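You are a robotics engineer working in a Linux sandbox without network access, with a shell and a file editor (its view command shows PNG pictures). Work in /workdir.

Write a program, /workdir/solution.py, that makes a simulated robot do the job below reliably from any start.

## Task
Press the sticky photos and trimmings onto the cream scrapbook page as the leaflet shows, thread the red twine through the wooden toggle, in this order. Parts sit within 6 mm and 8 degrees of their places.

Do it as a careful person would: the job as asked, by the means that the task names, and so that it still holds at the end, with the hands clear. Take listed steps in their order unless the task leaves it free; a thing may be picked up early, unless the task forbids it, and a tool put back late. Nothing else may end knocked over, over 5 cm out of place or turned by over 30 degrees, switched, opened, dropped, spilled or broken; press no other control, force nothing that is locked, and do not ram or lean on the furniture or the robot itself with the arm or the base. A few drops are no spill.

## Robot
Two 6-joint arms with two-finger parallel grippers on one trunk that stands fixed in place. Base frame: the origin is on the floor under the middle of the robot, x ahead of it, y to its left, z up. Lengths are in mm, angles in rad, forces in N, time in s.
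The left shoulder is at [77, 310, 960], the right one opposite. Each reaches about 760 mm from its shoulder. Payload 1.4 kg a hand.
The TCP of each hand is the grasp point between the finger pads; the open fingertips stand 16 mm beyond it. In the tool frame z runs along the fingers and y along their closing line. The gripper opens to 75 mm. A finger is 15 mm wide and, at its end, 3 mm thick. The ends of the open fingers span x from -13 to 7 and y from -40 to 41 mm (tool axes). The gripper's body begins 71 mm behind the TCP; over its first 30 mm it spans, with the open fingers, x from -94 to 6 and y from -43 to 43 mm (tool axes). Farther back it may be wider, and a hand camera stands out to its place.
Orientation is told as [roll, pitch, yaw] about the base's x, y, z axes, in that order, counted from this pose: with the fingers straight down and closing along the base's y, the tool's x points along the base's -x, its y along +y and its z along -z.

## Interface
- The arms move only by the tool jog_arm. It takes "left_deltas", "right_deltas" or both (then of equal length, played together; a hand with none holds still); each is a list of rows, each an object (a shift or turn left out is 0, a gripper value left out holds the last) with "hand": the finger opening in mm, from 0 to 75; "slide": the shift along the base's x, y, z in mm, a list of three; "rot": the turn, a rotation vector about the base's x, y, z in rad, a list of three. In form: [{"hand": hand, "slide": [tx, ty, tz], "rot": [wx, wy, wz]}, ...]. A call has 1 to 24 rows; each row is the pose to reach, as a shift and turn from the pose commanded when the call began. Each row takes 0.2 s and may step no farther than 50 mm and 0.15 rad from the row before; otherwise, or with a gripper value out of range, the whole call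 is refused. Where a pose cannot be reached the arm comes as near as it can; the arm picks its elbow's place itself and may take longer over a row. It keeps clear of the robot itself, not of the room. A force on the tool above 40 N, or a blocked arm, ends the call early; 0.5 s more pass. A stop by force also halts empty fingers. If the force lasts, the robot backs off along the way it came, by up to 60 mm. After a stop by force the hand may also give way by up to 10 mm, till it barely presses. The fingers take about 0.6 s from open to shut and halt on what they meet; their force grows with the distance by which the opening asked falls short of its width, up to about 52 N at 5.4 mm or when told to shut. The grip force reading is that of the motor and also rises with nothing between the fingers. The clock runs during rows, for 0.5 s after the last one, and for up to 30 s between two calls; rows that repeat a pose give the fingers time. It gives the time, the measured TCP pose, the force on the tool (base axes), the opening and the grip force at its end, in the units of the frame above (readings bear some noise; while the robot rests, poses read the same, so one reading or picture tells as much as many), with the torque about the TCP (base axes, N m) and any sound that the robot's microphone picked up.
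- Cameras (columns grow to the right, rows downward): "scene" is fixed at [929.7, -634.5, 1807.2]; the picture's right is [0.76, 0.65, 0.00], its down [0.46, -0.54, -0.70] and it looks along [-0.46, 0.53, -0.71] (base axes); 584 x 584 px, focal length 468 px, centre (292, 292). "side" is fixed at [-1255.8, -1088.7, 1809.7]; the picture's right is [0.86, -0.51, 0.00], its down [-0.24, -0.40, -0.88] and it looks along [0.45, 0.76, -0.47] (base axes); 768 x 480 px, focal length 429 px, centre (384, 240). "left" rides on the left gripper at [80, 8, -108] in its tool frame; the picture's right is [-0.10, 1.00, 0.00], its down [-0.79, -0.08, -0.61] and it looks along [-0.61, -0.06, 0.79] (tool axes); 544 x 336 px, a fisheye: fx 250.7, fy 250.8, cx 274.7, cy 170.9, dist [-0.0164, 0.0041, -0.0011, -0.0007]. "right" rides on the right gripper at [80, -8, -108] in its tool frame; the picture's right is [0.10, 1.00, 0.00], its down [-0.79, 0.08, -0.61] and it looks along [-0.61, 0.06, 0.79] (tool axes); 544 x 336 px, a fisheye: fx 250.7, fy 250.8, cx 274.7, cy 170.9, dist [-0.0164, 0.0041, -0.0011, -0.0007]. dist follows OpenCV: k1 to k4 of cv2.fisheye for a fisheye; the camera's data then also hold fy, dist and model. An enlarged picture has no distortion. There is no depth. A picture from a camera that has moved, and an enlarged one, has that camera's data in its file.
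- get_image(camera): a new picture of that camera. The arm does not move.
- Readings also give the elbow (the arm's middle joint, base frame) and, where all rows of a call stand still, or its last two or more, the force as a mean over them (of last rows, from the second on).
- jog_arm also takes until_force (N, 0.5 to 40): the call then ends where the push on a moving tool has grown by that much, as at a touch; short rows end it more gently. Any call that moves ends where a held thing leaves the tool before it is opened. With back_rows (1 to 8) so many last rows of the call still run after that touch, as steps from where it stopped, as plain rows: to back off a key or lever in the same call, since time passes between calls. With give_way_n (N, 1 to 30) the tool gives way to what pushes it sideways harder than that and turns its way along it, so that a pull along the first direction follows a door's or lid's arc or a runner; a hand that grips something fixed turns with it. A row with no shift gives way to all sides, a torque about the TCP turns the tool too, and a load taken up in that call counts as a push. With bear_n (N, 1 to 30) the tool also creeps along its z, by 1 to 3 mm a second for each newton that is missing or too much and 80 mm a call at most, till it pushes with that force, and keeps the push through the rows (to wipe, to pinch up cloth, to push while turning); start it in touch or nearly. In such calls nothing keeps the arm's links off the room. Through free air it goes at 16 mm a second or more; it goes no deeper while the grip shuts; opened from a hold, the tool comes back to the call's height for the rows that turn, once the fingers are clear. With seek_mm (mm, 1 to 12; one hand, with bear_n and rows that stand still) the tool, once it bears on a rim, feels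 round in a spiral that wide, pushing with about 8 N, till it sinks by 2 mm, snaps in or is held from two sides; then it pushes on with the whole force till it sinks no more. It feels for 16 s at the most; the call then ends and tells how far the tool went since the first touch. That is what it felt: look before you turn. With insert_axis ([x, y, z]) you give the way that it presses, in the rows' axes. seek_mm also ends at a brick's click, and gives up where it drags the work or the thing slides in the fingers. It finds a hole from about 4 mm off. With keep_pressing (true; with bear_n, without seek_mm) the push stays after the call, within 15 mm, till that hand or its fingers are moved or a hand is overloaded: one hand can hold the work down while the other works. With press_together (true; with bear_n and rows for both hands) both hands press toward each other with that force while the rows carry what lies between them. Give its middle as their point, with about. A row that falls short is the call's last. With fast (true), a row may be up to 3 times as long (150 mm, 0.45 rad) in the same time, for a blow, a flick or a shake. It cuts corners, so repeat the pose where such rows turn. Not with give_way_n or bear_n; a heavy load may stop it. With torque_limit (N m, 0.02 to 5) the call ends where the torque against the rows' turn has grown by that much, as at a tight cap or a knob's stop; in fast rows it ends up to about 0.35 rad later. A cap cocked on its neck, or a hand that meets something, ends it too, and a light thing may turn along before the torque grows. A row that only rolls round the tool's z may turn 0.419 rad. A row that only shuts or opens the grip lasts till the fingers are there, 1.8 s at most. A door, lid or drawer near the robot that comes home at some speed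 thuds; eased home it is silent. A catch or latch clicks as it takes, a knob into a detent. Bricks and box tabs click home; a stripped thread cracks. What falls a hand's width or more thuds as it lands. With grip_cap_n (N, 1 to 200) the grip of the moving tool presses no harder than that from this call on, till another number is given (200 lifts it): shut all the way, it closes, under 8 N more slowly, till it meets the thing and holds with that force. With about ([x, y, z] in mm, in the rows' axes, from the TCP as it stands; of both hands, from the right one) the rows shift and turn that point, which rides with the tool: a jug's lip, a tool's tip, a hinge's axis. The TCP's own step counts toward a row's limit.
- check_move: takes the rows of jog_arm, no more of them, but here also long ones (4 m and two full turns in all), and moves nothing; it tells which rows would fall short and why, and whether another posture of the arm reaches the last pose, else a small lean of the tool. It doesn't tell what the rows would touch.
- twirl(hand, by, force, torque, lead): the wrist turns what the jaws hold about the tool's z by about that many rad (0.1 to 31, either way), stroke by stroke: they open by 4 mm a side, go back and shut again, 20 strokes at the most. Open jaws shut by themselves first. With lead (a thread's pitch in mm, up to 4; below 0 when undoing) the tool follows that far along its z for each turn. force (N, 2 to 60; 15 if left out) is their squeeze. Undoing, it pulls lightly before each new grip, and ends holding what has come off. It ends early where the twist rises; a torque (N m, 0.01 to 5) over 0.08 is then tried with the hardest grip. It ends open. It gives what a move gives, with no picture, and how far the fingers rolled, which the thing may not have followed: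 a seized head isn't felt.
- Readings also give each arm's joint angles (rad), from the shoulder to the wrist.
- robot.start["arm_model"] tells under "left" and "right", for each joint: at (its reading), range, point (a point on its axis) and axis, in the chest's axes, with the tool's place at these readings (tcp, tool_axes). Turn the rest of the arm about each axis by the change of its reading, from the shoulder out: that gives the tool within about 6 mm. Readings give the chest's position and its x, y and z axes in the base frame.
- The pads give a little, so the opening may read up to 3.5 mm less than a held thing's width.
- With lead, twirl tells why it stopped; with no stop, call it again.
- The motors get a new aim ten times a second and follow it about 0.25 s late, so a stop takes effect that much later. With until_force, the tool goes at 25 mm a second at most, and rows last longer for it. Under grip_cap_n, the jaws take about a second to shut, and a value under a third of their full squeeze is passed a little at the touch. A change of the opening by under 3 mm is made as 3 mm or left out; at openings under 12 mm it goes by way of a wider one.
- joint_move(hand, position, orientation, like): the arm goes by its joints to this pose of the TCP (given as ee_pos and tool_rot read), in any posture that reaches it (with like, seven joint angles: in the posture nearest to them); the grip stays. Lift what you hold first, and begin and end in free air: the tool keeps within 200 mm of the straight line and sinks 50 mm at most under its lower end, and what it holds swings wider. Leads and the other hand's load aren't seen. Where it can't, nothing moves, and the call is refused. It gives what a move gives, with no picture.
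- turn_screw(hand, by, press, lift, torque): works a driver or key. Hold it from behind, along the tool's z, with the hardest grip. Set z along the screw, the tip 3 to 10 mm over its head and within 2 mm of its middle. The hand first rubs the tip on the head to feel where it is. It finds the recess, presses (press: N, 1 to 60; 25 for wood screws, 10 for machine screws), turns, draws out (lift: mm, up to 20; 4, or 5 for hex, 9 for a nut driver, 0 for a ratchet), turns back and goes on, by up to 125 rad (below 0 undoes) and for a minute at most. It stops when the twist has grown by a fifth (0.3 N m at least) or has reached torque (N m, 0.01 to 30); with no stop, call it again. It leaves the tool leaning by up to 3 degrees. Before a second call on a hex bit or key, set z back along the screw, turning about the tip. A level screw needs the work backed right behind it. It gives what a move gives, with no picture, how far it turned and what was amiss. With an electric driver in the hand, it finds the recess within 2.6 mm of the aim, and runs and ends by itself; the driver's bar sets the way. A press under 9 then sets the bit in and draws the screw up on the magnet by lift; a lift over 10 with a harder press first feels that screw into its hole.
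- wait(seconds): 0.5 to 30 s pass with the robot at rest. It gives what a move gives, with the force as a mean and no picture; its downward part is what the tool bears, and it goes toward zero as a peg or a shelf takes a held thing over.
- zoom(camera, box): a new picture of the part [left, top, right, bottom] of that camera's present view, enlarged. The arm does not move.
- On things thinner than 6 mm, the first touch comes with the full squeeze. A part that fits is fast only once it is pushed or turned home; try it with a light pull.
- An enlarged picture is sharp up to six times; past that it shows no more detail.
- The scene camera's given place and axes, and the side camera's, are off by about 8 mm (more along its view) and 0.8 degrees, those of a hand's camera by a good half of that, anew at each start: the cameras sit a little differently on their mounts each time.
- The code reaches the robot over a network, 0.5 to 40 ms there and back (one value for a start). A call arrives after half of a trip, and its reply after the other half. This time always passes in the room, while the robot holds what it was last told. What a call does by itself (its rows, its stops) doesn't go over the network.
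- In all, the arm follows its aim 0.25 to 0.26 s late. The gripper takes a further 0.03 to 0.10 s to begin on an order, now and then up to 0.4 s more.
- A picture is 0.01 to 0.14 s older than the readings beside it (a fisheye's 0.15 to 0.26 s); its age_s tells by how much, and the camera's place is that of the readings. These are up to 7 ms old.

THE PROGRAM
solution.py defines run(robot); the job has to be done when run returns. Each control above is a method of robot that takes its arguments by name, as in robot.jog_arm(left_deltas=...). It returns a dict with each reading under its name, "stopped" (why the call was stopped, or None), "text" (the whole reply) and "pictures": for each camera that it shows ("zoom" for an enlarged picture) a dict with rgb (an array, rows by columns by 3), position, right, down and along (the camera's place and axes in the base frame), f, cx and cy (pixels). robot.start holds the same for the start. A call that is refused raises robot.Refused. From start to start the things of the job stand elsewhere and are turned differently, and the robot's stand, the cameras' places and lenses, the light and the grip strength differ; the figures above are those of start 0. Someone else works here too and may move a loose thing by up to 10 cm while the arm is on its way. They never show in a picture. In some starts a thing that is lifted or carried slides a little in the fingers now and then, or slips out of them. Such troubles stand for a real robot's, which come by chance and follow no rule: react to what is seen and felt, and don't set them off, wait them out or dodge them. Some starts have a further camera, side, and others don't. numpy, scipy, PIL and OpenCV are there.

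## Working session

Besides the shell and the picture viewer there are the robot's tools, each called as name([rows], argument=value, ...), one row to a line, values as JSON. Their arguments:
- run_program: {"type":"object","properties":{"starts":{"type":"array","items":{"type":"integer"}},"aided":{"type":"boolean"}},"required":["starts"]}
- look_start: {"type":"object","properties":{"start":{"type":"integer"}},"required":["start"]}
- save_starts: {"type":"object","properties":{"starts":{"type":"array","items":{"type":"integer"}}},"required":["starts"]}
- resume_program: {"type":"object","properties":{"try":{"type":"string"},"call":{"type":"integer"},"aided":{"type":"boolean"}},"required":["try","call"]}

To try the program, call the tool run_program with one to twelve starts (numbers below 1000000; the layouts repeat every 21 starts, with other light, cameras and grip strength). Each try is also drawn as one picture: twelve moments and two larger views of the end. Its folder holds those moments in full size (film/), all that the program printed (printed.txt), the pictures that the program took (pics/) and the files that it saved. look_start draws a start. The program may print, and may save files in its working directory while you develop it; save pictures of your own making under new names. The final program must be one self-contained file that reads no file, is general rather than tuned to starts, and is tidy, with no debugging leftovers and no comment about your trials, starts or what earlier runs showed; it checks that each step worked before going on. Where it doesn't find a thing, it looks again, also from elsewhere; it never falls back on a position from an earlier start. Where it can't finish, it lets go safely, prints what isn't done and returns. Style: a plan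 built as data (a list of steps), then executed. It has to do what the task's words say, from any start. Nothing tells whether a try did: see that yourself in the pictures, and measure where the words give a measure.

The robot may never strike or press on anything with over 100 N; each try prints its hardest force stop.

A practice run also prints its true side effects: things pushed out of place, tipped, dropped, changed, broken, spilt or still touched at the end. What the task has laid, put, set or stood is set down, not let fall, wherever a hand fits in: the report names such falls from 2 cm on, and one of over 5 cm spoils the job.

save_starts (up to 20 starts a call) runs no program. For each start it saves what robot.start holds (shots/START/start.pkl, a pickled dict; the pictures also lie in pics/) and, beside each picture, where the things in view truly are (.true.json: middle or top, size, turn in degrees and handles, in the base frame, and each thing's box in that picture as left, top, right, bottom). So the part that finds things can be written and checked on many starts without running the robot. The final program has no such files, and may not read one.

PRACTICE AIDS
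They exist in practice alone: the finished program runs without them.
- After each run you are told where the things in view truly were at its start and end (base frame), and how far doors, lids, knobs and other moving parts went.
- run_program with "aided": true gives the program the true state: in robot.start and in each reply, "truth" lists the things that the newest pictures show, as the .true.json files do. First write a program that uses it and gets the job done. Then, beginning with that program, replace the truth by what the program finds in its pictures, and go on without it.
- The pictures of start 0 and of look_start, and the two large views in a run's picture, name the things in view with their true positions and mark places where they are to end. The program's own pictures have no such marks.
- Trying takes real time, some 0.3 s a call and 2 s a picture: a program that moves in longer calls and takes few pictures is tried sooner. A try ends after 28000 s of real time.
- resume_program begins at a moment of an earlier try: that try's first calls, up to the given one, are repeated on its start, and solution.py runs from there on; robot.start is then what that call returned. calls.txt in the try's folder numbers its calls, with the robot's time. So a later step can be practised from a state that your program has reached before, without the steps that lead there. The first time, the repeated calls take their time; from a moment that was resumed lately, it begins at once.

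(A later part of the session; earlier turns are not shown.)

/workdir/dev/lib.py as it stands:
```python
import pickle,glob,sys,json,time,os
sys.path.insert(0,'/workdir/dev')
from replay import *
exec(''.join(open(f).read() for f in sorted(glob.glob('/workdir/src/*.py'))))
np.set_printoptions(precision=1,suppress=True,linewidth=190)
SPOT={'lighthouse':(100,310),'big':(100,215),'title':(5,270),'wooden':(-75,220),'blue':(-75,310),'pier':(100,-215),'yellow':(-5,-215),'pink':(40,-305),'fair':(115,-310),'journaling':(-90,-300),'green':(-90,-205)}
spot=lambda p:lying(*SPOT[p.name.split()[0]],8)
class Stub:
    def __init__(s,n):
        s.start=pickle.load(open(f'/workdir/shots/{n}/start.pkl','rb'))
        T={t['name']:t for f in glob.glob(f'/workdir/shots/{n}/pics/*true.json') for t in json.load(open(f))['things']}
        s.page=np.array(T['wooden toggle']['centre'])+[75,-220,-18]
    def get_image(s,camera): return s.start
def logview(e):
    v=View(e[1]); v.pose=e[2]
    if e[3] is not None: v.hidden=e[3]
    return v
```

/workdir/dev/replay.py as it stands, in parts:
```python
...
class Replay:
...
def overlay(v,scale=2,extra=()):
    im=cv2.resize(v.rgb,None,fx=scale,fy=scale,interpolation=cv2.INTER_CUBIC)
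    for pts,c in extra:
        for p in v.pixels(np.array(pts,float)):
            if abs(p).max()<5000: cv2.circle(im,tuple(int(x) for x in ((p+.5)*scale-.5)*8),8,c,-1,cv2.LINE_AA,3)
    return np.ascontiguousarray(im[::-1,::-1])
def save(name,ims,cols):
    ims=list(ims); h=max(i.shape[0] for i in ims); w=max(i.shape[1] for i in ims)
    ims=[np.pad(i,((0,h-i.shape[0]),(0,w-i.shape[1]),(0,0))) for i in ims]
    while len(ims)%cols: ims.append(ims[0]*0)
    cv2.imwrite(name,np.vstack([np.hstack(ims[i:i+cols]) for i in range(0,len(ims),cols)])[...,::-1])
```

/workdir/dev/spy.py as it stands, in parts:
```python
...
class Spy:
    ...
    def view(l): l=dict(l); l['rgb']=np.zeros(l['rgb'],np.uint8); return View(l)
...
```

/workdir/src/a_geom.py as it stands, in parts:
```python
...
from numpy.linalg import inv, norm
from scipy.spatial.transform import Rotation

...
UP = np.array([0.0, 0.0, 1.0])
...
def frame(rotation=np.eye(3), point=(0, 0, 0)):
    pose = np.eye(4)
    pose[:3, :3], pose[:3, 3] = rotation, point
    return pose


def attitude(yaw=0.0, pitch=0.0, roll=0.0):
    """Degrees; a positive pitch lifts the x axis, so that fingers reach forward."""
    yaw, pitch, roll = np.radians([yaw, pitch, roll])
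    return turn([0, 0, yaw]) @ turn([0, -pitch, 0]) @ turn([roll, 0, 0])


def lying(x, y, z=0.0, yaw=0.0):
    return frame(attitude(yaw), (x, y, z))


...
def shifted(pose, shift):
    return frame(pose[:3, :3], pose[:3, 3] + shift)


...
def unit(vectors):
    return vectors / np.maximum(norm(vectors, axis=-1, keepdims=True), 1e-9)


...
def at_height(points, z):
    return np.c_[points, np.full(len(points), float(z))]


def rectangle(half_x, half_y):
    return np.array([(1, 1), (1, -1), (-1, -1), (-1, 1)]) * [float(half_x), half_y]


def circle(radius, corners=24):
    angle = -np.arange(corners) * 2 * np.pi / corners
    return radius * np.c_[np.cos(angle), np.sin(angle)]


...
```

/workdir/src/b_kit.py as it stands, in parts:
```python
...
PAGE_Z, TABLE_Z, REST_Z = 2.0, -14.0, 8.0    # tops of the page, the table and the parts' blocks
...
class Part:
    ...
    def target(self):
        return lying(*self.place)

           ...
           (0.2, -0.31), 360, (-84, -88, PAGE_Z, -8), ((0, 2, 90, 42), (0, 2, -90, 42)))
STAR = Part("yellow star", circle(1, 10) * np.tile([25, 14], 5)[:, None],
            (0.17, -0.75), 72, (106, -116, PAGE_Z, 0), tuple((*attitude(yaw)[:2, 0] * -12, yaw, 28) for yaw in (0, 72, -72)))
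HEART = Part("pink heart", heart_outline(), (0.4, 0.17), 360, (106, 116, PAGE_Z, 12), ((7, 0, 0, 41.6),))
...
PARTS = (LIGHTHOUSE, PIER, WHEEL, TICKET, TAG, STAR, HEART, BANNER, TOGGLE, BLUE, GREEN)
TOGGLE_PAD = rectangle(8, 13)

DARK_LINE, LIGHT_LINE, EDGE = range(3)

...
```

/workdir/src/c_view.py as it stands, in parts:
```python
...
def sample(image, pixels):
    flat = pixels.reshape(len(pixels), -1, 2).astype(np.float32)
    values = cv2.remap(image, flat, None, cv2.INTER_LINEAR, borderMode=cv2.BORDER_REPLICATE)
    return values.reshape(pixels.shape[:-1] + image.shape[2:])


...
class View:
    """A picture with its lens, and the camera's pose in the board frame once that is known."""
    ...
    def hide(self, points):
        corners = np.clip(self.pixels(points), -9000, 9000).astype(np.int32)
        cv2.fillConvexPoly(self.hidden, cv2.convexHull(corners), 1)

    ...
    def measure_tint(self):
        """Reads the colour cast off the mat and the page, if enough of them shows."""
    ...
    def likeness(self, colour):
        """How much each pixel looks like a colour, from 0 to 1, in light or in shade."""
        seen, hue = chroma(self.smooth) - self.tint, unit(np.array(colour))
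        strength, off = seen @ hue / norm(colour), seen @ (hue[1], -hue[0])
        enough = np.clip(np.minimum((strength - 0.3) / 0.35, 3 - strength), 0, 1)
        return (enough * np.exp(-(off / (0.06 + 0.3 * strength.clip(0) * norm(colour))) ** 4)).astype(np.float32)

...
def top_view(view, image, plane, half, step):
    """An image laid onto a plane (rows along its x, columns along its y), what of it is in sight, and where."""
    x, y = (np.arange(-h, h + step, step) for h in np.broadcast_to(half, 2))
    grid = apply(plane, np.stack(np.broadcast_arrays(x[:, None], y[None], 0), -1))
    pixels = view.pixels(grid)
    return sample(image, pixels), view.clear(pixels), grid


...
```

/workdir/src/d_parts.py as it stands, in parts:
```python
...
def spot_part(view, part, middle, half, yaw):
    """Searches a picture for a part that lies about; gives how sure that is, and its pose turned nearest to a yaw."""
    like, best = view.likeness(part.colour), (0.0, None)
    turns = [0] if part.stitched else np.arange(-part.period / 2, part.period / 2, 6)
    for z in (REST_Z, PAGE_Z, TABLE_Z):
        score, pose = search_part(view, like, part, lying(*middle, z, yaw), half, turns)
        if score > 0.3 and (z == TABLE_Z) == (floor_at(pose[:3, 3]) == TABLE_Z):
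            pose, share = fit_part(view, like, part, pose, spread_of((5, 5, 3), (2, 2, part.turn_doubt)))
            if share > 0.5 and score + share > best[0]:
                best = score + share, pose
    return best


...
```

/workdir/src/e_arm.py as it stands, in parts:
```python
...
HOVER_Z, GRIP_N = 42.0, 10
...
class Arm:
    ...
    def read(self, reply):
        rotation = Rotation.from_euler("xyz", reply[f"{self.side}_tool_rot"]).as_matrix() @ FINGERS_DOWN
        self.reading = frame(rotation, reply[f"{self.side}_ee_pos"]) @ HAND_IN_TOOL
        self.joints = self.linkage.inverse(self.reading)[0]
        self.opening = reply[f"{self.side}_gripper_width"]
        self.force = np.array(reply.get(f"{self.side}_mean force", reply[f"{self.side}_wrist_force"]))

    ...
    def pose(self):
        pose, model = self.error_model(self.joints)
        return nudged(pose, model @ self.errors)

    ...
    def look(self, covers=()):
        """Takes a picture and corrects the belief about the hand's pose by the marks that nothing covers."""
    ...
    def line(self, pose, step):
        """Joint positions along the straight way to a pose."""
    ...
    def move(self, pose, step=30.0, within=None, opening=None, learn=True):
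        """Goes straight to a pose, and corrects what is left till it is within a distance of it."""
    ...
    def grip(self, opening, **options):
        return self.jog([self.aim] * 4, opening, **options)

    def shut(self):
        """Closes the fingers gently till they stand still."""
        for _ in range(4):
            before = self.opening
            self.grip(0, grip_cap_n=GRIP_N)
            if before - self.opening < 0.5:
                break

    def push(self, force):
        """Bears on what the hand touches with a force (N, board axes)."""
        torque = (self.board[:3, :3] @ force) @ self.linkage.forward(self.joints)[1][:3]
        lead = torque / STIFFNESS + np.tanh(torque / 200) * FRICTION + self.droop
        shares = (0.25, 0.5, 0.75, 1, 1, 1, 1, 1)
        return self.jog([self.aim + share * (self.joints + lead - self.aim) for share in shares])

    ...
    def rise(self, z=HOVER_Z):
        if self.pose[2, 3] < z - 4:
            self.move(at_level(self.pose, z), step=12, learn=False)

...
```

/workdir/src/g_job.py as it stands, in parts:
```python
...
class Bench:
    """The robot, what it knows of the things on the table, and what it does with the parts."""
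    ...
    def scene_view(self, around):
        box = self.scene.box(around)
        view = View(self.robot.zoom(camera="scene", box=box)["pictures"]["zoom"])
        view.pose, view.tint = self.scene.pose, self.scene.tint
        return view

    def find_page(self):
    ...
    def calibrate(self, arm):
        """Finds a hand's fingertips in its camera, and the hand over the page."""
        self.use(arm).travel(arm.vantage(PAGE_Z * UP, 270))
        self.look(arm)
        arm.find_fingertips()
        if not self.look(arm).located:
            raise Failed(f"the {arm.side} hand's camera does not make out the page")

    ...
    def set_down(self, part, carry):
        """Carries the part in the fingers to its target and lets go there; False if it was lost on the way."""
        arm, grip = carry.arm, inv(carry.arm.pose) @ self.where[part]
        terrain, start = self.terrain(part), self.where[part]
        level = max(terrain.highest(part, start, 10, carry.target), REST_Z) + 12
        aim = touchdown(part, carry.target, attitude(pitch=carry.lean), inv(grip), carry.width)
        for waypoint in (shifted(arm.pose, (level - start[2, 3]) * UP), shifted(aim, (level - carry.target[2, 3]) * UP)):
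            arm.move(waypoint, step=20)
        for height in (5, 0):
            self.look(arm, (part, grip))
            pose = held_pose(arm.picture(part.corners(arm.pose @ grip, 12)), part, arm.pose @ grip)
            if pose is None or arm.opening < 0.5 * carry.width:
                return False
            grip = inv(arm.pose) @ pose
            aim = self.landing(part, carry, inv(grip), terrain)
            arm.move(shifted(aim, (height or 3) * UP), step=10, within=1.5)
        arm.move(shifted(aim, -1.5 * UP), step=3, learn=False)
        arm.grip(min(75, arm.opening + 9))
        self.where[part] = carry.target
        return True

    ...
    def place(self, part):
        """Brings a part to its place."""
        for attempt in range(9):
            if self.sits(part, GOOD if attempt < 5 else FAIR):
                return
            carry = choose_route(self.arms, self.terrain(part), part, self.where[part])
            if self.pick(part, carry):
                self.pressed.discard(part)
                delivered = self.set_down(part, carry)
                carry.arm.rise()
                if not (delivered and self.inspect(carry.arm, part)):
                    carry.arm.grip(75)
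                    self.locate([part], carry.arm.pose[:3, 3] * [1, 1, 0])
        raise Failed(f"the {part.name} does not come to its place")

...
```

run_program(starts=[0], aided=true)

```text
start 0: the program ran to its end; ended at 445 s after 410 calls; force stops 0; side effects: none; picture: runs/023_start0/film.png
truly, at the start (base frame, mm): big wheel photo middle [595.0, 95.0, 766.0], turned -90.0 degrees; pier photo middle [595.0, -335.0, 766.0], turned -90.0 degrees; lighthouse photo middle [595.0, 190.0, 766.0], turned -90.0 degrees; title banner middle [500.0, 150.0, 766.0], turned -90.0 degrees; journaling tag middle [405.0, -420.0, 766.0], turned -90.0 degrees; fair ticket middle [610.0, -430.0, 766.0], turned -90.0 degrees; pink heart middle [534.0, -425.0, 766.0], turned -90.0 degrees; yellow star middle [493.0, -335.0, 766.0], turned -90.0 degrees; stitched green button middle [405.0, -325.0, 766.0], turned -90.0 degrees; stitched blue button middle [420.0, 190.0, 766.0], turned -90.0 degrees; wooden toggle middle [420.0, 100.0, 772.0], turned -90.0 degrees; red twine middle [612.0, 362.0, 745.0]
truly, at the end (base frame, mm): big wheel photo middle [510.0, -28.0, 759.0], turned -84.0 degrees; pier photo middle [516.0, -121.0, 759.0], turned -90.0 degrees; lighthouse photo middle [511.0, -213.0, 759.0], turned -96.0 degrees; title banner middle [500.0, 150.0, 766.0], turned -90.0 degrees; journaling tag middle [411.0, -208.0, 760.0], turned -98.0 degrees; fair ticket middle [434.0, -121.0, 759.0], turned -99.0 degrees; pink heart middle [534.0, -425.0, 766.0], turned -90.0 degrees; yellow star middle [515.0, -320.0, 762.0], turned -42.0 degrees; stitched green button middle [405.0, -325.0, 766.0], turned -90.0 degrees; stitched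 blue button middle [420.0, 190.0, 766.0], turned -90.0 degrees; wooden toggle middle [420.0, 100.0, 772.0], turned -90.0 degrees; red twine middle [612.0, 362.0, 745.0]; scrapbook page middle [495.0, -120.0, 755.0], turned -90.0 degrees; black project board middle [495.0, -120.0, 751.0], turned -90.0 degrees
Traceback (most recent call last):
  File "solution.py", line 1247, in run
    for p in PARTS: b.stick(p)
                    ~~~~~~~^^^
  File "solution.py", line 1215, in g
    r=f(*a,**k); after(r,*a,**k); return r
  File "solution.py", line 1172, in stick
    self.place(part)
    ~~~~~~~~~~^^^^^^
  File "solution.py", line 1150, in place
    raise Failed(f"the {part.name} does not come to its place")
<run_path>.Failed: the yellow star does not come to its place
```

```bash
cd /workdir; cat runs/023_start0/trace.txt
```

```text
   5     2   spot lighthouse photo 1.79 [100.  311.8   7.7   0.4   1.4]
   5     2   spot big wheel photo 1.79 [100.  216.1   7.7   0.4   1.5]
   5     2   spot title banner 1.83 [  2.5 274.6   2.   -0.5   1.4]
   5     2   spot wooden toggle 1.99 [-78.1 224.6   1.7   0.6   0.4]
   5     2   spot blue button 1.97 [-78.5 316.    1.9  -4.    0.3]
   6     2   spot pier photo 1.84 [  99.9 -215.     7.8   -0.1    0.1]
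   6     2   spot fair ticket 1.97 [ 113.2 -308.7    2.1   -0.4    0.2]
   6     2   spot journaling tag 1.96 [ -93.9 -298.5    2.1   -0.2    0.8]
   6     2   spot yellow star 1.88 [  -8.1 -212.9    1.9   -0.1    0.1]
   6     2   spot pink heart 1.85 [  36.8 -303.9    2.3   -0.     0.2]
   6     2   spot green button 1.94 [ -93.8 -202.8    1.9    0.     0.2]
  16    24 calibrated right [-83.   -7.9 129.2] [-1.7 -0.5]
  27    38 calibrated left [-80.4   1.8 125.8] [ 2.8 -3.4]
  27    38 route lighthouse photo left hand [ 1.   0.   2.7  0.  20. ] to [-85. 105.   2.   0.   0.] lean 0
  31    42   rest lighthouse photo [100.4 310.6   8.2   0.    0. ] true [100. 310.  12.   0.   0.]
  39    52   pick True open 53.3 miss [ 0.1 -0.7 -0.5]
  45    58   held lighthouse photo [-84.7 107.1  27.8   0.1   1.1] moved [ 0.6 -1.   1.1  0.1 -0.5  0.3] true [-85. 107.  31.   0.   1.]
  51    63   held lighthouse photo [-86.6 105.1   7.5   0.2   0.3] moved [-0.1  0.   0.1 -0.   0.  -0. ] true [-87. 105.  11.   0.   0.]
  55    68   set True open 62.4
  59    70   rest lighthouse photo [-86.1 104.9   2.3   0.2   0.1] true [-86. 105.   5.   0.   0.]
  59    70 route lighthouse photo right hand [0. 0. 1. 0. 0.] to [ 14. -92.   2.  -6.   0.] lean 0
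  64    79   rest lighthouse photo [-85.9 105.1   2.2   0.1   0.1] true [-86. 105.   5.   0.   0.]
  70    87   pick True open 53.5 miss [-0.6 -0.1 -0.2]
  76    93   held lighthouse photo [ 16.6 -87.2  22.8  -6.2   0.4] moved [-0.2  0.1  0.3 -0.1 -0.   0.1] true [ 16. -87.  26.  -6.   0.]
  80    95   held lighthouse photo [ 13.9 -91.8   6.8  -5.7   0.3] moved [-0.   0.   0.1  0.  -0.   0. ] true [ 14. -92.  10.  -6.   0.]
  87   103   set True open 62.6
  91   106   rest lighthouse photo [ 16.  -92.6   2.2  -6.    0.2] true [ 16. -93.   5.  -6.   0.]
 103   120   push True right [ 14.3 -95.    6.9  10.4   0.6] F [ 1.8  0.1 15. ]
 108   124   rest lighthouse photo [ 15.8 -92.6   2.3  -6.    0.1] true [ 16. -93.   5.  -6.   0.]
 108   124 DONE lighthouse photo off [ 1.8 -0.6  0.3  0.   0.1] true [ 2. -1.  3.  0.  0.]
 108   124 route pier photo right hand [ 0.8  0.   2.3  0.  15. ] to [22.  0.  2.  0.  0.] lean 0
 113   128   rest pier photo [ 100.5 -214.7    8.1    0.     0.1] true [ 100. -215.   12.    0.    0.]
 129   146   pick True open 53.3 miss [-0.5 -0.2 -0.1]
 136   154   held pier photo [19.4 -1.1 20.7  0.1  0.5] moved [ 0.  -0.1  1.1 -0.2 -0.1 -0.1] true [19. -1. 24.  0.  1.]
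 142   158   held pier photo [22.6  0.1  8.3  0.1  0.3] moved [ 0.  -0.  -0.1 -0.   0.   0. ] true [22.  0. 12.  0.  0.]
 146   163   set True open 62.4
 150   165   rest pier photo [20.9 -0.5  2.2  0.1  0.1] true [21. -1.  5.  0.  0.]
 163   181   push True right [23.6  1.7  7.2 45.7  4.7] F [-0.1 -0.1 14.2]
 168   186   rest pier photo [20.8 -0.5  2.1  0.1  0.1] true [21. -1.  5.  0.  0.]
 168   186 DONE pier photo off [-1.2 -0.5  0.1  0.1  0.1] true [-1. -1.  3.  0.  0.]
 168   186 route big wheel photo left hand [ 1.3  0.   3.1  0.  25. ] to [14. 92.  2.  6.  0.] lean 0
 173   194   rest big wheel photo [ 99.8 215.5   8.5  -0.    0.1] true [100. 215.  12.   0.   0.]
 179   202   pick True open 53.5 miss [-1.4  0.4 -3.1]
 185   208   held big wheel photo [16.  91.2 24.7  6.1  0.1] moved [ 0.4  0.3  0.2 -0.   0.1  0.1] true [16. 91. 28.  6.  0.]
 189   210   held big wheel photo [13.4 93.   7.9  6.1  0.2] moved [-0.  -0.   0.1  0.   0.   0. ] true [14. 93. 11.  6.  0.]
 193   215   set True open 62.6
 197   217   rest big wheel photo [14.9 91.8  2.4  6.1  0.2] true [15. 92.  5.  6.  0.]
 209   237   push True right [18.6 92.7  6.9 30.5 14.8] F [-0.7 -0.6 16.5]
 214   242   rest big wheel photo [14.9 91.8  2.2  6.   0.2] true [15. 92.  5.  6.  0.]
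 214   242 DONE big wheel photo off [ 0.9 -0.2  0.2 -0.   0.2] true [ 1.  0.  3. -0.  0.]
 214   242 route fair ticket right hand [ 1.3  0.   3.1  0.  25. ] to [-62.  -2.   2.  -8.   0.] lean 0
 218   247   rest fair ticket [ 115.5 -309.7    8.1   -1.2    0. ] true [ 115. -310.   12.    0.    0.]
 226   257   pick True open 53.3 miss [ 0.2  1.3 -1.3]
 232   264   held fair ticket [-55.8   2.5  25.4  -6.4   1.2] moved [ 2.4  1.5  0.4 -0.3 -0.6  1.2] true [-58.   2.  30.  -6.   1.]
 236   266   held fair ticket [-63.2  -0.4   9.   -7.    0.3] moved [-0.3  0.1  0.2  0.5 -0.1  0.8] true [-65.  -1.  13.  -8.   1.]
 242   273   set True open 62.4
 246   276   rest fair ticket [-60.5  -1.    2.1  -8.9   0.1] true [-61.  -1.   5.  -9.   0.]
 255   288   push True right [-60.1  -1.1   7.6  24.6   0.3] F [ 1.2  1.  14.4]
 260   292   rest fair ticket [-60.7  -0.8   2.1  -8.8   0. ] true [-61.  -1.   5.  -9.   0.]
 260   292 DONE fair ticket off [ 1.3  1.2  0.1 -0.8  0. ] true [ 1.  1.  3. -1.  0.]
 260   292 route journaling tag right hand [ 0.  2.  1. 90.  0.] to [-84. -88.   2.  -8.   0.] lean 0
 264   296   rest journaling tag [ -90.7 -299.2    8.1    0.2    0. ] true [ -90. -300.   12.    0.    0.]
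 275   310   pick True open 41.6 miss [ 0.4 -0.   1.5]
 281   316   held journaling tag [-83.2 -87.3  20.7  -7.7   0.3] moved [ 0.3 -0.6  1.2 -0.   0.   0. ] true [-83. -88.  24.  -8.   0.]
 285   318   held journaling tag [-83.5 -87.3   7.7  -7.8   0.2] moved [-0.  -0.   0.1 -0.  -0.  -0. ] true [-83. -88.  11.  -8.   0.]
 289   323   set True open 50.4
 294   326   rest journaling tag [-84.3 -87.5   2.1  -7.8   0.1] true [-84. -88.   6.  -8.   0.]
 302   338   push True right [-84.6 -88.4   7.6  14.4   0.5] F [ 1.2  0.7 14.2]
 307   342   rest journaling tag [-84.1 -87.7   2.1  -7.7   0.1] true [-84. -88.   6.  -8.   0.]
 307   342 DONE journaling tag off [-0.1  0.3  0.1  0.3  0.1] true [0. 0. 4. 0. 0.]
 307   342 route yellow star right hand [-11.2   0.    2.3   0.   15. ] to [ 106. -116.    2.    0.    0.] lean 0
 312   347   rest yellow star [  -4.6 -214.5    8.     0.1    0. ] true [  -2. -215.   12.    0.    0.]
 319   355   pick False open 42.4 miss [-0.1  0.6 -0.3]
 319   355 route yellow star right hand [-11.2   0.    2.3   0.   15. ] to [ 106. -116.    2.    0.    0.] lean 0
 324   359   rest yellow star [  -4.6 -214.5    8.1    0.     0.1] true [  -2. -215.   12.    0.    0.]
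 331   367   pick False open 43.0 miss [ 0.5 -0.1  0.2]
 331   367 route yellow star right hand [-11.2   0.    2.3   0.   15. ] to [ 106. -116.    2.    0.    0.] lean 0
 336   370   rest yellow star [  -4.8 -214.6    8.1    0.1    0.1] true [  -3. -215.   12.    0.    0.]
 343   379   pick False open 42.2 miss [-0.8 -0.4 -0.2]
 343   379 route yellow star right hand [-11.2   0.    2.3   0.   15. ] to [ 106. -116.    2.    0.    0.] lean 0
 348   382   rest yellow star [  -4.8 -214.6    8.1    0.     0.1] true [  -3. -215.   11.    0.    0.]
 356   392   pick False open 42.4 miss [-0.4 -0.3 -0.6]
 356   392 route yellow star right hand [-11.2   0.    2.3   0.   15. ] to [ 106. -116.    2.    0.    0.] lean 0
 361   395   rest yellow star [  -4.8 -214.6    8.1    0.     0.1] true [  -3. -215.   11.    0.    0.]
 368   404   pick False open 42.4 miss [-0.6 -0.1 -1.1]
 368   404 route yellow star right hand [-11.2   0.    2.3   0.   15. ] to [ 106. -116.    2.    0.    0.] lean 0
 373   407   rest yellow star [  -4.8 -214.6    8.1    0.1    0.1] true [  -3. -215.   12.    0.    0.]
 382   418   pick False open 42.0 miss [-0.1 -0.3  0.1]
 382   418 route yellow star right hand [-11.2   0.    2.3   0.   15. ] to [ 106. -116.    2.    0.    0.] lean 0
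 387   421   rest yellow star [  -4.8 -214.5    8.     0.1    0.1] true [  -3. -215.   11.    0.    0.]
 395   433   pick False open 41.8 miss [-0.2  0.3 -0.2]
 395   433 route yellow star right hand [-11.2   0.    2.3   0.   15. ] to [ 106. -116.    2.    0.    0.] lean 0
 399   436   spot yellow star 0.98 [  25.7 -200.9    1.8  -24.3    0.5]
 400   436   rest yellow star [  19.2 -201.4    4.9  -24.2   15.1] true [  20. -200.    8.   48.   16.]
 400   436   pick False open 41.8 miss [-25.8 -17.6  35. ]
 400   436 route yellow star right hand [-11.2   0.    2.3   0.   15. ] to [ 106. -116.    2.    0.    0.] lean 0
 403   439   spot yellow star 1.20 [  20.5 -203.4    1.5  -15.9    0.3]
 404   439   rest yellow star None true [  20. -200.    8.   48.   16.]
 407   442   spot yellow star 1.39 [  21.2 -201.9    2.   -21.2    0.3]
 410   444   spot yellow star 1.71 [  20.  -202.7    8.2  -25.9    0.4]
 410   444   pick False open 74.8 miss [-233.2 -112.1  184.6]
 410   444 Traceback (most recent call last):
  File "solution.py", line 1247, in run
    for p in PARTS: b.stick(p)
                    ~~~~~~~^^^
  File "solution.py", line 1215, in g
    r=f(*a,**k); after(r,*a,**k); return r
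  File "solution.py", line 1172, in stick
    self.place(part)
    ~~~~~~~~~~^^^^^^
  File "solution.py", line 1150, in place
    raise Failed(f"the {part.name} does not come to its place")
<run_path>.Failed: the yellow star does not come to its place
```

View /workdir/runs/023_start0/film.png

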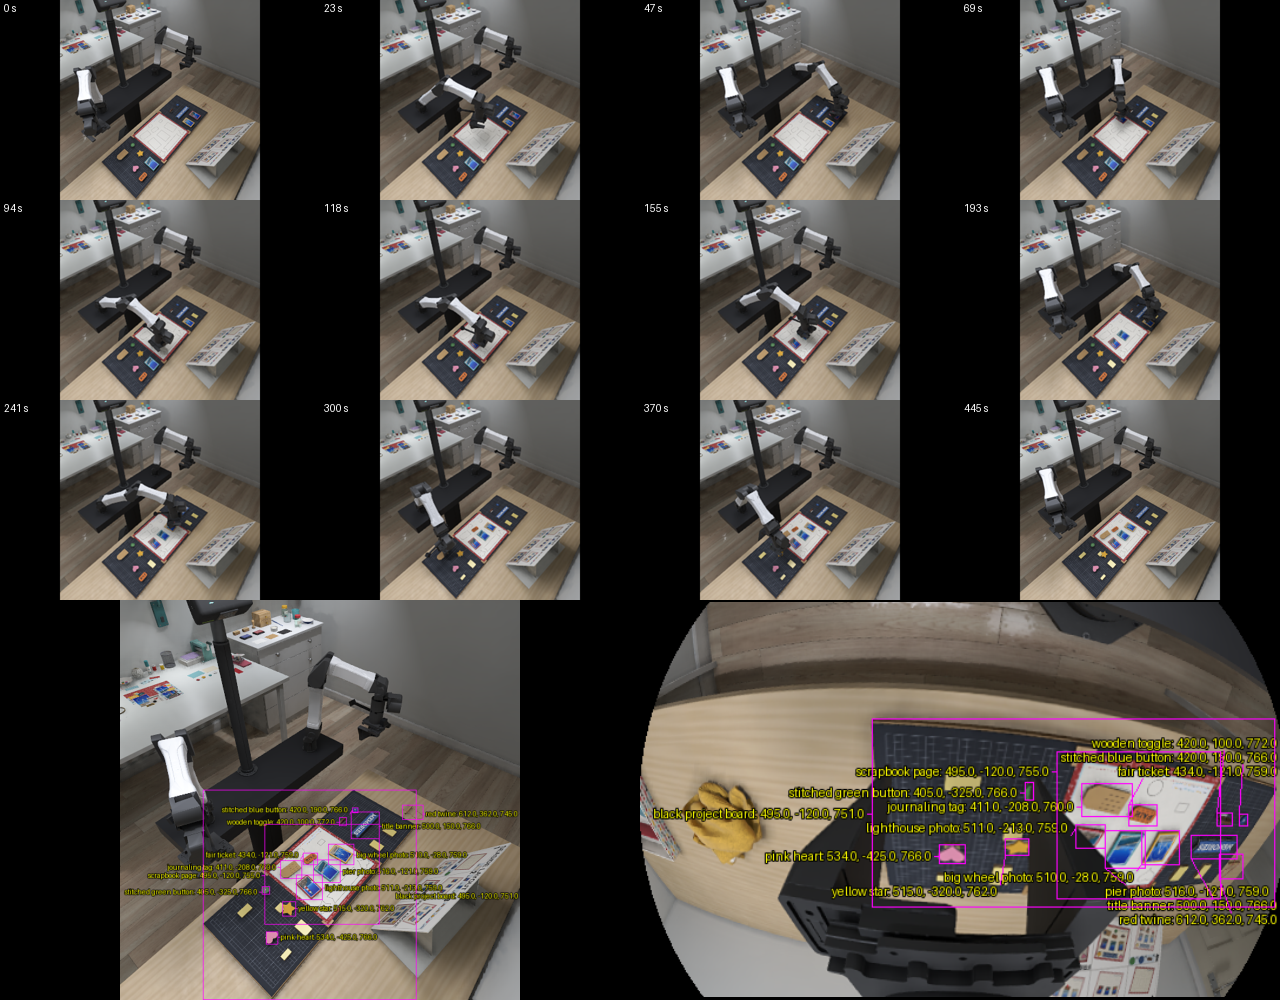

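```bash
cd /workdir; python3 - <<'E'
import pickle
C=pickle.load(open('runs/023_start0/calls.pkl','rb'))
for n,k,kw,r in C:
    if 313<=n<=320 or 386<=n<=396 or 27<=n<=60 or 113<=n<=130:
        rows=kw.get('right_deltas') or kw.get('left_deltas') or []
        s='right' if n>100 else 'left'
        print(n,k,len(rows),rows[-1].get('hand') if rows else '',[round(x,1) for x in rows[-1]['slide']] if rows else '',r.get('t'),r.get(s+'_ee_pos'),r.get(s+'_gripper_width'),r.get(s+'_grip_force'),round(r['real'],1),[ (t['centre'],t['yaw']) for t in r.get('truth',[]) if 'star' in t['name'] and n>300])
import collections
T=collections.Counter();N=collections.Counter()
for n,k,kw,r in C: T[k]+=r['real'];N[k]+=1
print(T,N)
E
```

```text
27 get_image 0   None None None None 1.2 []
28 jog_arm 11 68.0 [154.6, 238.8, -50.3] 40.8 [591.9, 190.7, 810.7] 67.6 0.1 2.4 []
29 wait 0   41.8 [591.9, 190.8, 810.7] 67.6 0.1 0.9 []
30 get_image 0   None None None None 1.8 []
31 zoom 0   None None None None 1.7 []
32 jog_arm 2 None [-1.8, -2.1, -25.8] 43.2 [593.2, 192.0, 788.9] 67.6 0.1 1.2 []
33 wait 0   44.2 [593.1, 192.0, 788.8] 67.6 0.0 0.8 []
34 jog_arm 3 None [-0.9, -1.4, -10.4] 45.3 [591.6, 188.7, 779.3] 67.6 0.0 1.1 []
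35 wait 0   46.3 [591.5, 188.7, 779.2] 67.6 0.0 1.0 []
36 jog_arm 2 None [5.9, 0.6, 15.1] 47.3 [592.1, 189.6, 777.2] 67.6 0.1 1.1 []
37 wait 0   48.3 [592.1, 189.6, 777.1] 67.6 0.1 1.7 []
38 jog_arm 4 0.0 [-0.0, -0.0, 0.0] 50.6 [592.2, 189.6, 777.2] 53.3 9.9 2.8 []
39 jog_arm 4 0.0 [-0.0, -0.0, 0.0] 51.9 [592.3, 189.6, 777.3] 53.3 10.9 1.8 []
40 jog_arm 2 None [1.7, -1.1, 22.5] 52.8 [594.6, 188.4, 794.5] 53.3 9.5 1.2 []
41 wait 0   53.8 [594.6, 188.4, 794.5] 53.3 9.5 1.8 []
42 jog_arm 15 None [-188.4, -204.2, -10.2] 57.4 [407.1, -16.1, 798.2] 53.3 10.4 4.8 []
43 wait 0   58.4 [407.1, -16.2, 798.2] 53.3 10.2 1.3 []
44 get_image 0   None None None None 1.6 []
45 zoom 0   None None None None 1.2 []
46 jog_arm 4 None [-3.7, 0.7, -24.3] 59.8 [405.4, -16.4, 778.6] 53.3 10.1 1.8 []
47 wait 0   60.8 [405.4, -16.3, 778.5] 53.3 9.8 1.3 []
48 jog_arm 2 None [3.8, -2.0, 2.9] 61.8 [406.2, -16.9, 777.7] 53.3 10.3 1.5 []
49 wait 0   62.8 [406.2, -16.9, 777.7] 53.3 10.3 1.5 []
50 get_image 0   None None None None 1.2 []
51 zoom 0   None None None None 1.1 []
52 jog_arm 2 None [-1.5, 3.6, -4.9] 63.9 [407.5, -17.5, 777.3] 53.3 10.1 1.3 []
53 wait 0   64.9 [407.5, -17.4, 777.2] 53.3 9.6 1.8 []
54 jog_arm 3 None [0.0, 0.3, -4.9] 66.0 [406.9, -16.6, 774.4] 53.3 10.5 1.7 []
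55 jog_arm 4 62.3 [-0.0, -0.0, 0.0] 67.7 [407.4, -18.4, 774.9] 62.4 0.0 2.5 []
56 jog_arm 5 None [4.5, -7.8, 56.2] 69.2 [407.3, -18.5, 810.0] 62.4 0.1 1.8 []
57 wait 0   70.2 [407.4, -18.6, 810.1] 62.4 0.0 1.8 []
58 get_image 0   None None None None 1.4 []
59 zoom 0   None None None None 1.7 []
60 jog_arm 14 None [-136.3, 456.7, 147.6] 74.0 [273.4, 434.1, 967.5] 62.4 0.0 3.5 []
113 zoom 0   None None None None 1.2 []
114 jog_arm 2 None [-2.3, 1.9, -26.3] 129.9 [593.0, -336.4, 790.0] 68.7 0.1 0.8 []
115 wait 0   130.9 [591.2, -336.5, 786.6] 68.7 0.0 0.7 []
116 wait 0   131.9 [591.2, -336.5, 786.6] 68.7 0.0 1.2 []
117 jog_arm 2 None [5.9, -2.7, 11.8] 132.8 [595.3, -338.4, 793.0] 68.7 0.0 0.8 []
118 wait 0   133.8 [595.3, -338.4, 793.1] 68.7 0.1 0.6 []
119 jog_arm 2 None [-1.9, 2.7, 2.7] 134.8 [593.1, -336.8, 790.9] 68.7 0.1 1.0 []
120 wait 0   135.8 [593.1, -336.8, 790.9] 68.7 0.0 0.7 []
121 jog_arm 3 None [-5.5, -1.7, -26.0] 136.9 [592.7, -337.6, 780.1] 68.7 0.0 0.8 []
122 wait 0   137.9 [592.0, -337.8, 778.5] 68.7 0.0 0.6 []
123 wait 0   138.9 [592.0, -337.7, 778.4] 68.7 0.0 1.2 []
124 jog_arm 2 None [3.4, 2.9, 3.5] 139.8 [592.3, -336.4, 777.2] 68.7 0.0 0.9 []
125 wait 0   140.8 [592.3, -336.4, 777.2] 68.7 0.0 1.0 []
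126 jog_arm 2 None [2.7, -3.0, 13.1] 141.8 [592.6, -337.5, 779.0] 68.7 0.0 0.9 []
127 wait 0   142.8 [592.7, -337.5, 779.1] 68.7 0.0 0.9 []
128 jog_arm 4 0.0 [-0.0, -0.0, 0.0] 145.1 [592.8, -337.0, 779.3] 53.3 13.2 2.2 []
129 jog_arm 4 0.0 [-0.0, -0.0, 0.0] 146.4 [592.8, -337.0, 779.3] 53.3 12.8 1.1 []
130 jog_arm 2 None [1.0, 0.9, 16.4] 147.4 [591.2, -336.1, 789.4] 53.3 13.1 2.2 []
313 jog_arm 2 None [-1.5, 1.9, -25.5] 348.1 [478.2, -335.4, 788.5] 43.9 0.1 1.1 [([493.0, -335.0, 766.0], -90.0)]
314 wait 0   349.1 [478.1, -335.4, 788.4] 43.9 0.1 1.1 [([493.0, -335.0, 766.0], -90.0)]
315 jog_arm 3 None [-0.7, -1.2, -9.9] 350.2 [476.9, -335.9, 778.9] 43.9 0.1 1.2 [([493.0, -335.0, 766.0], -90.0)]
316 wait 0   351.3 [476.8, -335.9, 778.8] 43.9 0.0 1.3 [([493.0, -335.0, 766.0], -90.0)]
317 jog_arm 4 0.0 [-0.0, -0.0, 0.0] 352.8 [477.1, -335.4, 778.1] 39.5 8.5 3.1 [([493.0, -335.0, 766.0], -90.0)]
318 jog_arm 4 0.0 [-0.0, -0.0, 0.0] 354.1 [477.1, -335.4, 778.1] 39.5 8.6 2.2 [([493.0, -335.0, 766.0], -90.0)]
319 jog_arm 4 42.0 [-0.0, -0.0, 0.0] 355.4 [477.1, -335.0, 778.1] 42.4 0.1 1.6 [([493.0, -335.0, 766.0], -90.0)]
320 jog_arm 4 None [7.7, -0.4, 46.3] 356.8 [477.5, -335.0, 810.0] 42.4 0.2 1.3 [([493.0, -335.0, 766.0], -90.0)]
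386 get_image 0   None None None None 1.4 [([492.0, -335.0, 765.0], -90.0)]
387 zoom 0   None None None None 1.5 [([492.0, -335.0, 765.0], -90.0)]
388 jog_arm 2 None [-4.7, 1.0, -33.3] 422.0 [478.1, -334.8, 789.4] 42.0 0.0 1.1 [([492.0, -335.0, 765.0], -90.0)]
389 wait 0   423.0 [477.6, -335.0, 787.9] 42.0 0.0 0.9 [([492.0, -335.0, 765.0], -90.0)]
390 wait 0   424.0 [477.5, -334.9, 787.9] 42.0 0.0 1.0 [([492.0, -335.0, 765.0], -90.0)]
391 jog_arm 3 None [-0.4, -0.7, -9.6] 425.2 [477.7, -335.5, 780.6] 42.0 0.0 1.1 [([492.0, -335.0, 765.0], -90.0)]
392 wait 0   426.2 [477.7, -335.5, 780.5] 42.0 0.0 1.1 [([492.0, -335.0, 765.0], -90.0)]
393 jog_arm 4 0.0 [-0.0, -0.0, 0.0] 429.7 [477.0, -335.1, 779.0] 0.8 0.0 4.1 [([515.0, -320.0, 762.0], -42.0)]
394 jog_arm 4 0.0 [-0.0, -0.0, 0.0] 431.0 [476.9, -335.1, 778.9] 0.8 0.1 1.5 [([515.0, -320.0, 762.0], -42.0)]
395 jog_arm 4 42.0 [-0.0, -0.0, 0.0] 432.7 [476.9, -334.9, 778.8] 41.8 0.1 1.5 [([515.0, -320.0, 762.0], -42.0)]
396 jog_arm 4 None [7.2, -0.7, 45.9] 434.1 [477.5, -335.8, 810.8] 41.8 0.1 1.4 [([515.0, -320.0, 762.0], -42.0)]
Counter({'jog_arm': 360.6698007583618, 'wait': 143.25120639801025, 'zoom': 73.8975019454956, 'get_image': 70.19439768791199}) Counter({'jog_arm': 188, 'wait': 126, 'get_image': 49, 'zoom': 47})
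```

```bash
cd /workdir; python3 - <<'E'
s=open('src/b_kit.py').read()
s=s.replace("tuple((*attitude(yaw)[:2, 0] * -12, yaw, 28) for yaw in (0, 72, -72)))","tuple((*attitude(yaw)[:2, 1] * -2.4 * np.sign(np.sin(np.radians(5 * yaw))), yaw, 45) for yaw in (18, -18, 54, -54)))")
s=s.replace('''STAR = Part("yellow star", circle(1, 10) * np.tile([25, 14], 5)[:, None],
            (0.17, -0.75), 72, (106, -116, PAGE_Z, 0), tuple((*attitude(yaw)[:2, 1] * -2.4 * np.sign(np.sin(np.radians(5 * yaw))), yaw, 45) for yaw in (18, -18, 54, -54)))''',
'''STAR = Part("yellow star", circle(1, 10) * np.tile([25, 14], 5)[:, None], (0.17, -0.75), 72, (106, -116, PAGE_Z, 0),
            ((0.7, -2.3, 18, 45), (0.7, 2.3, -18, 45), (-1.9, 1.4, 54, 45), (-1.9, -1.4, -54, 45)))''')
s=s.replace("TOGGLE_PAD = rectangle(8, 13)\n","TOGGLE_PAD = rectangle(8, 13)\nTWINE_COLOUR, TWINE_RADIUS = (0.85, 0.05), 1.5\n")
open('src/b_kit.py','w').write(s)
s=open('src/e_arm.py').read()
a=s.index('    def shut(self)'); b=s.index('    def push(')
s=s[:a]+'''    def shut(self):
        return self.grip(0, grip_cap_n=GRIP_N)

'''+s[b:]
open('src/e_arm.py','w').write(s)
s=open('src/d_parts.py').read()
s=s.replace("score + share > best[0]:","score + share > best[0] + 0.1:")
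open('src/d_parts.py','w').write(s)
s=open('src/g_job.py').read()
s=s.replace('''        self.look(arm)
        arm.shut()
        arm.move(shifted(hand, 5 * UP)''','''        self.look(arm)
        if arm.opening > 3:
            arm.shut()
        arm.move(shifted(hand, 5 * UP)''')
s=s.replace('''        arm.rise()
        arm.grip(75)
        if not self.inspect''','''        arm.rise()
        if not self.inspect''')
s=s.replace('''        for waypoint in (shifted(arm.pose, (level - start[2, 3]) * UP), shifted(aim, (level - carry.target[2, 3]) * UP)):
            arm.move(waypoint, step=20)
''','''        arm.move(shifted(arm.pose, (level - start[2, 3]) * UP), step=12, learn=False)
        arm.move(shifted(aim, (level - carry.target[2, 3]) * UP), step=20)
''')
open('src/g_job.py','w').write(s)
E
cat > src/d_twine.py <<'E'


# ---------------------------------------------------------------- finding the twine

def follow_strand(red, start, angle):
    """Walks along a striped strand in a map with 2 cells per mm, from a cell in a direction, 2 mm a step."""
    ahead, sideways, path = np.arange(2.0, 19), np.linspace(-5, 5, 11), [np.array(start, float)]
    for _ in range(140):
        angles = angle + np.radians(np.arange(-24, 25, 4))
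        ways = np.c_[np.cos(angles), np.sin(angles)]
        ink = sample(red, (path[-1] + ahead[:, None] * ways[:, None])[..., ::-1]).mean(1)
        best = (ink * (1 - 0.5 * (angles - angle) ** 2)).argmax()
        if ink[best] < 0.1:
            break
        angle, way, side = angles[best], ways[best], ways[best][::-1] * [-1, 1]
        point = path[-1] + 4 * way
        stripe = point + sideways[:, None, None] * side + np.arange(-7, 8)[:, None] * way
        weight = sample(red, stripe[..., ::-1]).mean(1)
        path.append(point + side * (weight @ sideways) / max(weight.sum(), 1e-6))
    way = unit(path[-1] - path[max(0, len(path) - 4)]) if len(path) > 1 else np.array([np.cos(angle), np.sin(angle)])
    beyond = np.arange(-10.0, 14)
    stripe = path[-1] + beyond[:, None, None] * way + np.arange(-2, 3)[:, None] * way[::-1] * [-1, 1]
    last = beyond[sample(red, stripe[..., ::-1]).max(1) > 0.3].max(initial=-4)
    end = path[-1] + last * way
    return [point for point in path[:-5]] + [point for point in path[-5:] if (end - point) @ way > 2] + [end]


def strands(view, plane, half, count):
    """Red strands as they would lie on a plane, the longest first; each as points 1 mm apart."""
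    red, in_sight, grid = top_view(view, view.likeness(TWINE_COLOUR), plane, half, 0.5)
    red = cv2.GaussianBlur(red * in_sight, (0, 0), 1)
    ridge = cv2.GaussianBlur(red, (0, 0), 4) - 2 * cv2.GaussianBlur(red, (0, 0), 16)
    found = []
    for _ in range(count):
        _, strength, _, (column, row) = cv2.minMaxLoc(ridge)
        if strength < 0.02:
            break
        angles = np.radians(np.arange(0, 180, 6))
        spokes = (row, column) + np.arange(-18, 19)[:, None] * np.c_[np.cos(angles), np.sin(angles)][:, None]
        angle = angles[sample(red, spokes[..., ::-1]).mean(1).argmax()]
        path = np.array(follow_strand(red, (row, column), angle)[::-1] + follow_strand(red, (row, column), angle + np.pi)[1:])
        cv2.polylines(ridge, [np.vstack([path, (row, column)])[:, ::-1].astype(np.int32)], False, 0, 24)
        if len(path) > 3:
            found.append(resampled(grid[0, 0] + path / 2 @ plane[:3, :2].T))
    return sorted(found, key=len, reverse=True)


def resampled(points):
    """A line through points, smoothed a little, as points 1 mm apart."""
    run = np.r_[0, np.cumsum(norm(np.diff(points, axis=0), axis=1))]
    even = np.linspace(0, run[-1], max(2, int(round(run[-1])) + 1))
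    points = np.stack([np.interp(even, run, axis) for axis in points.T], 1)
    return savgol_filter(points, min(21, (len(points) - 1) | 1), 2, axis=0) if len(points) > 5 else points


def end_in_view(view, expected):
    """The twine from its tip inward, on the plane that faces the camera through an expected stretch of it."""
    way = unit(expected[-1] - expected[0])
    side = unit(np.cross(expected[0] - view.pose[:3, 3], way))
    plane = frame(np.c_[way, side, np.cross(way, side)], (expected[0] + expected[-1]) / 2)
    options = [line[::step] for line in strands(view, plane, (len(expected) / 2 + 25, 30), 4) for step in (1, -1)]
    options = [line for line in options if len(line) > 8 and unit(line[8] - line[0]) @ way > 0.6]
    return min(options, key=lambda line: norm(line[0] - expected[0]), default=None)


def twine_end(views, expected):
    """The twine from its tip inward, about as far as an expected stretch, from two pictures; None if not seen."""
    lines = [end_in_view(view, expected) for view in views]
    if any(line is None for line in lines):
        return None
    eyes = [view.pose[:3, 3] for view in views]
    first, second = unit(lines[0][:len(expected)] - eyes[0]), unit(lines[1] - eyes[1])
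    base, points = eyes[1] - eyes[0], []
    for index, ray in enumerate(first):
        off = second @ unit(np.cross(ray, base))
        match = np.abs(off[:2 * index + 8]).argmin()
        normal = np.cross(second[match], second[min(match + 2, len(second) - 1)] - second[max(match - 2, 0)])
        if abs(off[match]) * norm(lines[1][match] - eyes[1]) < 2.5:
            points.append(eyes[0] + ray * (base @ normal) / (ray @ normal))
    return resampled(np.array(points)) if len(points) > 8 else None
E
sed -i 's/^from scipy.spatial.transform import Rotation/from scipy.signal import savgol_filter\nfrom scipy.spatial.transform import Rotation/' src/a_geom.py
cat >> dev/lib.py <<'E'
def logv(e):
    l=dict(e[1]); l['rgb']=cv2.imdecode(l['rgb'],1); v=View(l); v.pose=e[2]; h,w=v.rgb.shape[:2]
    v.hidden=np.unpackbits(e[3])[:h*w].reshape(h,w); v.tint=e[4]; return v
NAMED={p.name:p for p in PARTS}
E
cat > dev/t16.py <<'E'
exec(open('dev/lib.py').read())
L=pickle.load(open(f'runs/019_start15/log.pkl','rb'));L0=pickle.load(open(f'runs/010_start0/log.pkl','rb'))
ims=[]; V=[]
for raw,z in((L0[23],L0[24]),(L[3],L[4])):
    r=logview(raw); r.measure_tint(); v=logview(z); v.tint=r.tint
    for w in(r,v):
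        t=time.time(); S=strands(w,lying(100,500,-8),(120,80),4); print([len(s) for s in S],S[0][[0,10,20,30,40,-41,-31,-21,-11,-1],:2].T,time.time()-t)
        ims.append(overlay(w,1,[(s[::2],(0,255,0)) for s in S]))
    V.append(v)
# scene zoom of run 023
r=Replay('023_start0'); b=Bench(r); b.find_page(); v=b.scene_view(at_height(rectangle(200,230)+(0,290),0))
v.hide(at_height(rectangle(158,158),2))
S=strands(v,lying(0,300,-8),(260,300),8); print([len(s) for s in S],S[0][[0,-1]])
ims.append(overlay(v,1,[(s[::4],(0,255,0)) for s in S]))
save('pics/s.png',ims,3)
E
python3 dev/t16.py
```

```text
[46, 33] [[111.5 101.6  91.7  81.9  72.  106.6  96.7  86.8  76.9  67.1]
 [501.9 501.4 500.8 500.3 499.6 501.7 501.1 500.6 499.9 499.3]] 0.05913257598876953
[209] [[ 63.9  73.8  83.7  93.7 103.6 103.4  93.4  83.5  73.5  63.6]
 [466.9 465.8 465.  464.3 463.7 501.9 501.2 500.7 500.  499.2]] 0.04144906997680664
[61, 58, 57] [[130.1 120.2 110.3 100.3  90.4 110.3 100.3  90.4  80.5  70.6]
 [473.3 473.2 473.7 474.2 474.7 473.7 474.2 474.7 475.3 475.7]] 0.05238914489746094
[211] [[ 63.3  73.2  83.2  93.1 103.1 103.3  93.3  83.3  73.3  63.4]
 [509.6 510.5 511.3 512.1 512.8 474.4 474.9 475.4 476.  477. ]] 0.03851151466369629
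[575, 11, 11, 9] [[105.3 354.6  -8. ]
 [133.9 323.4  -8. ]]
```

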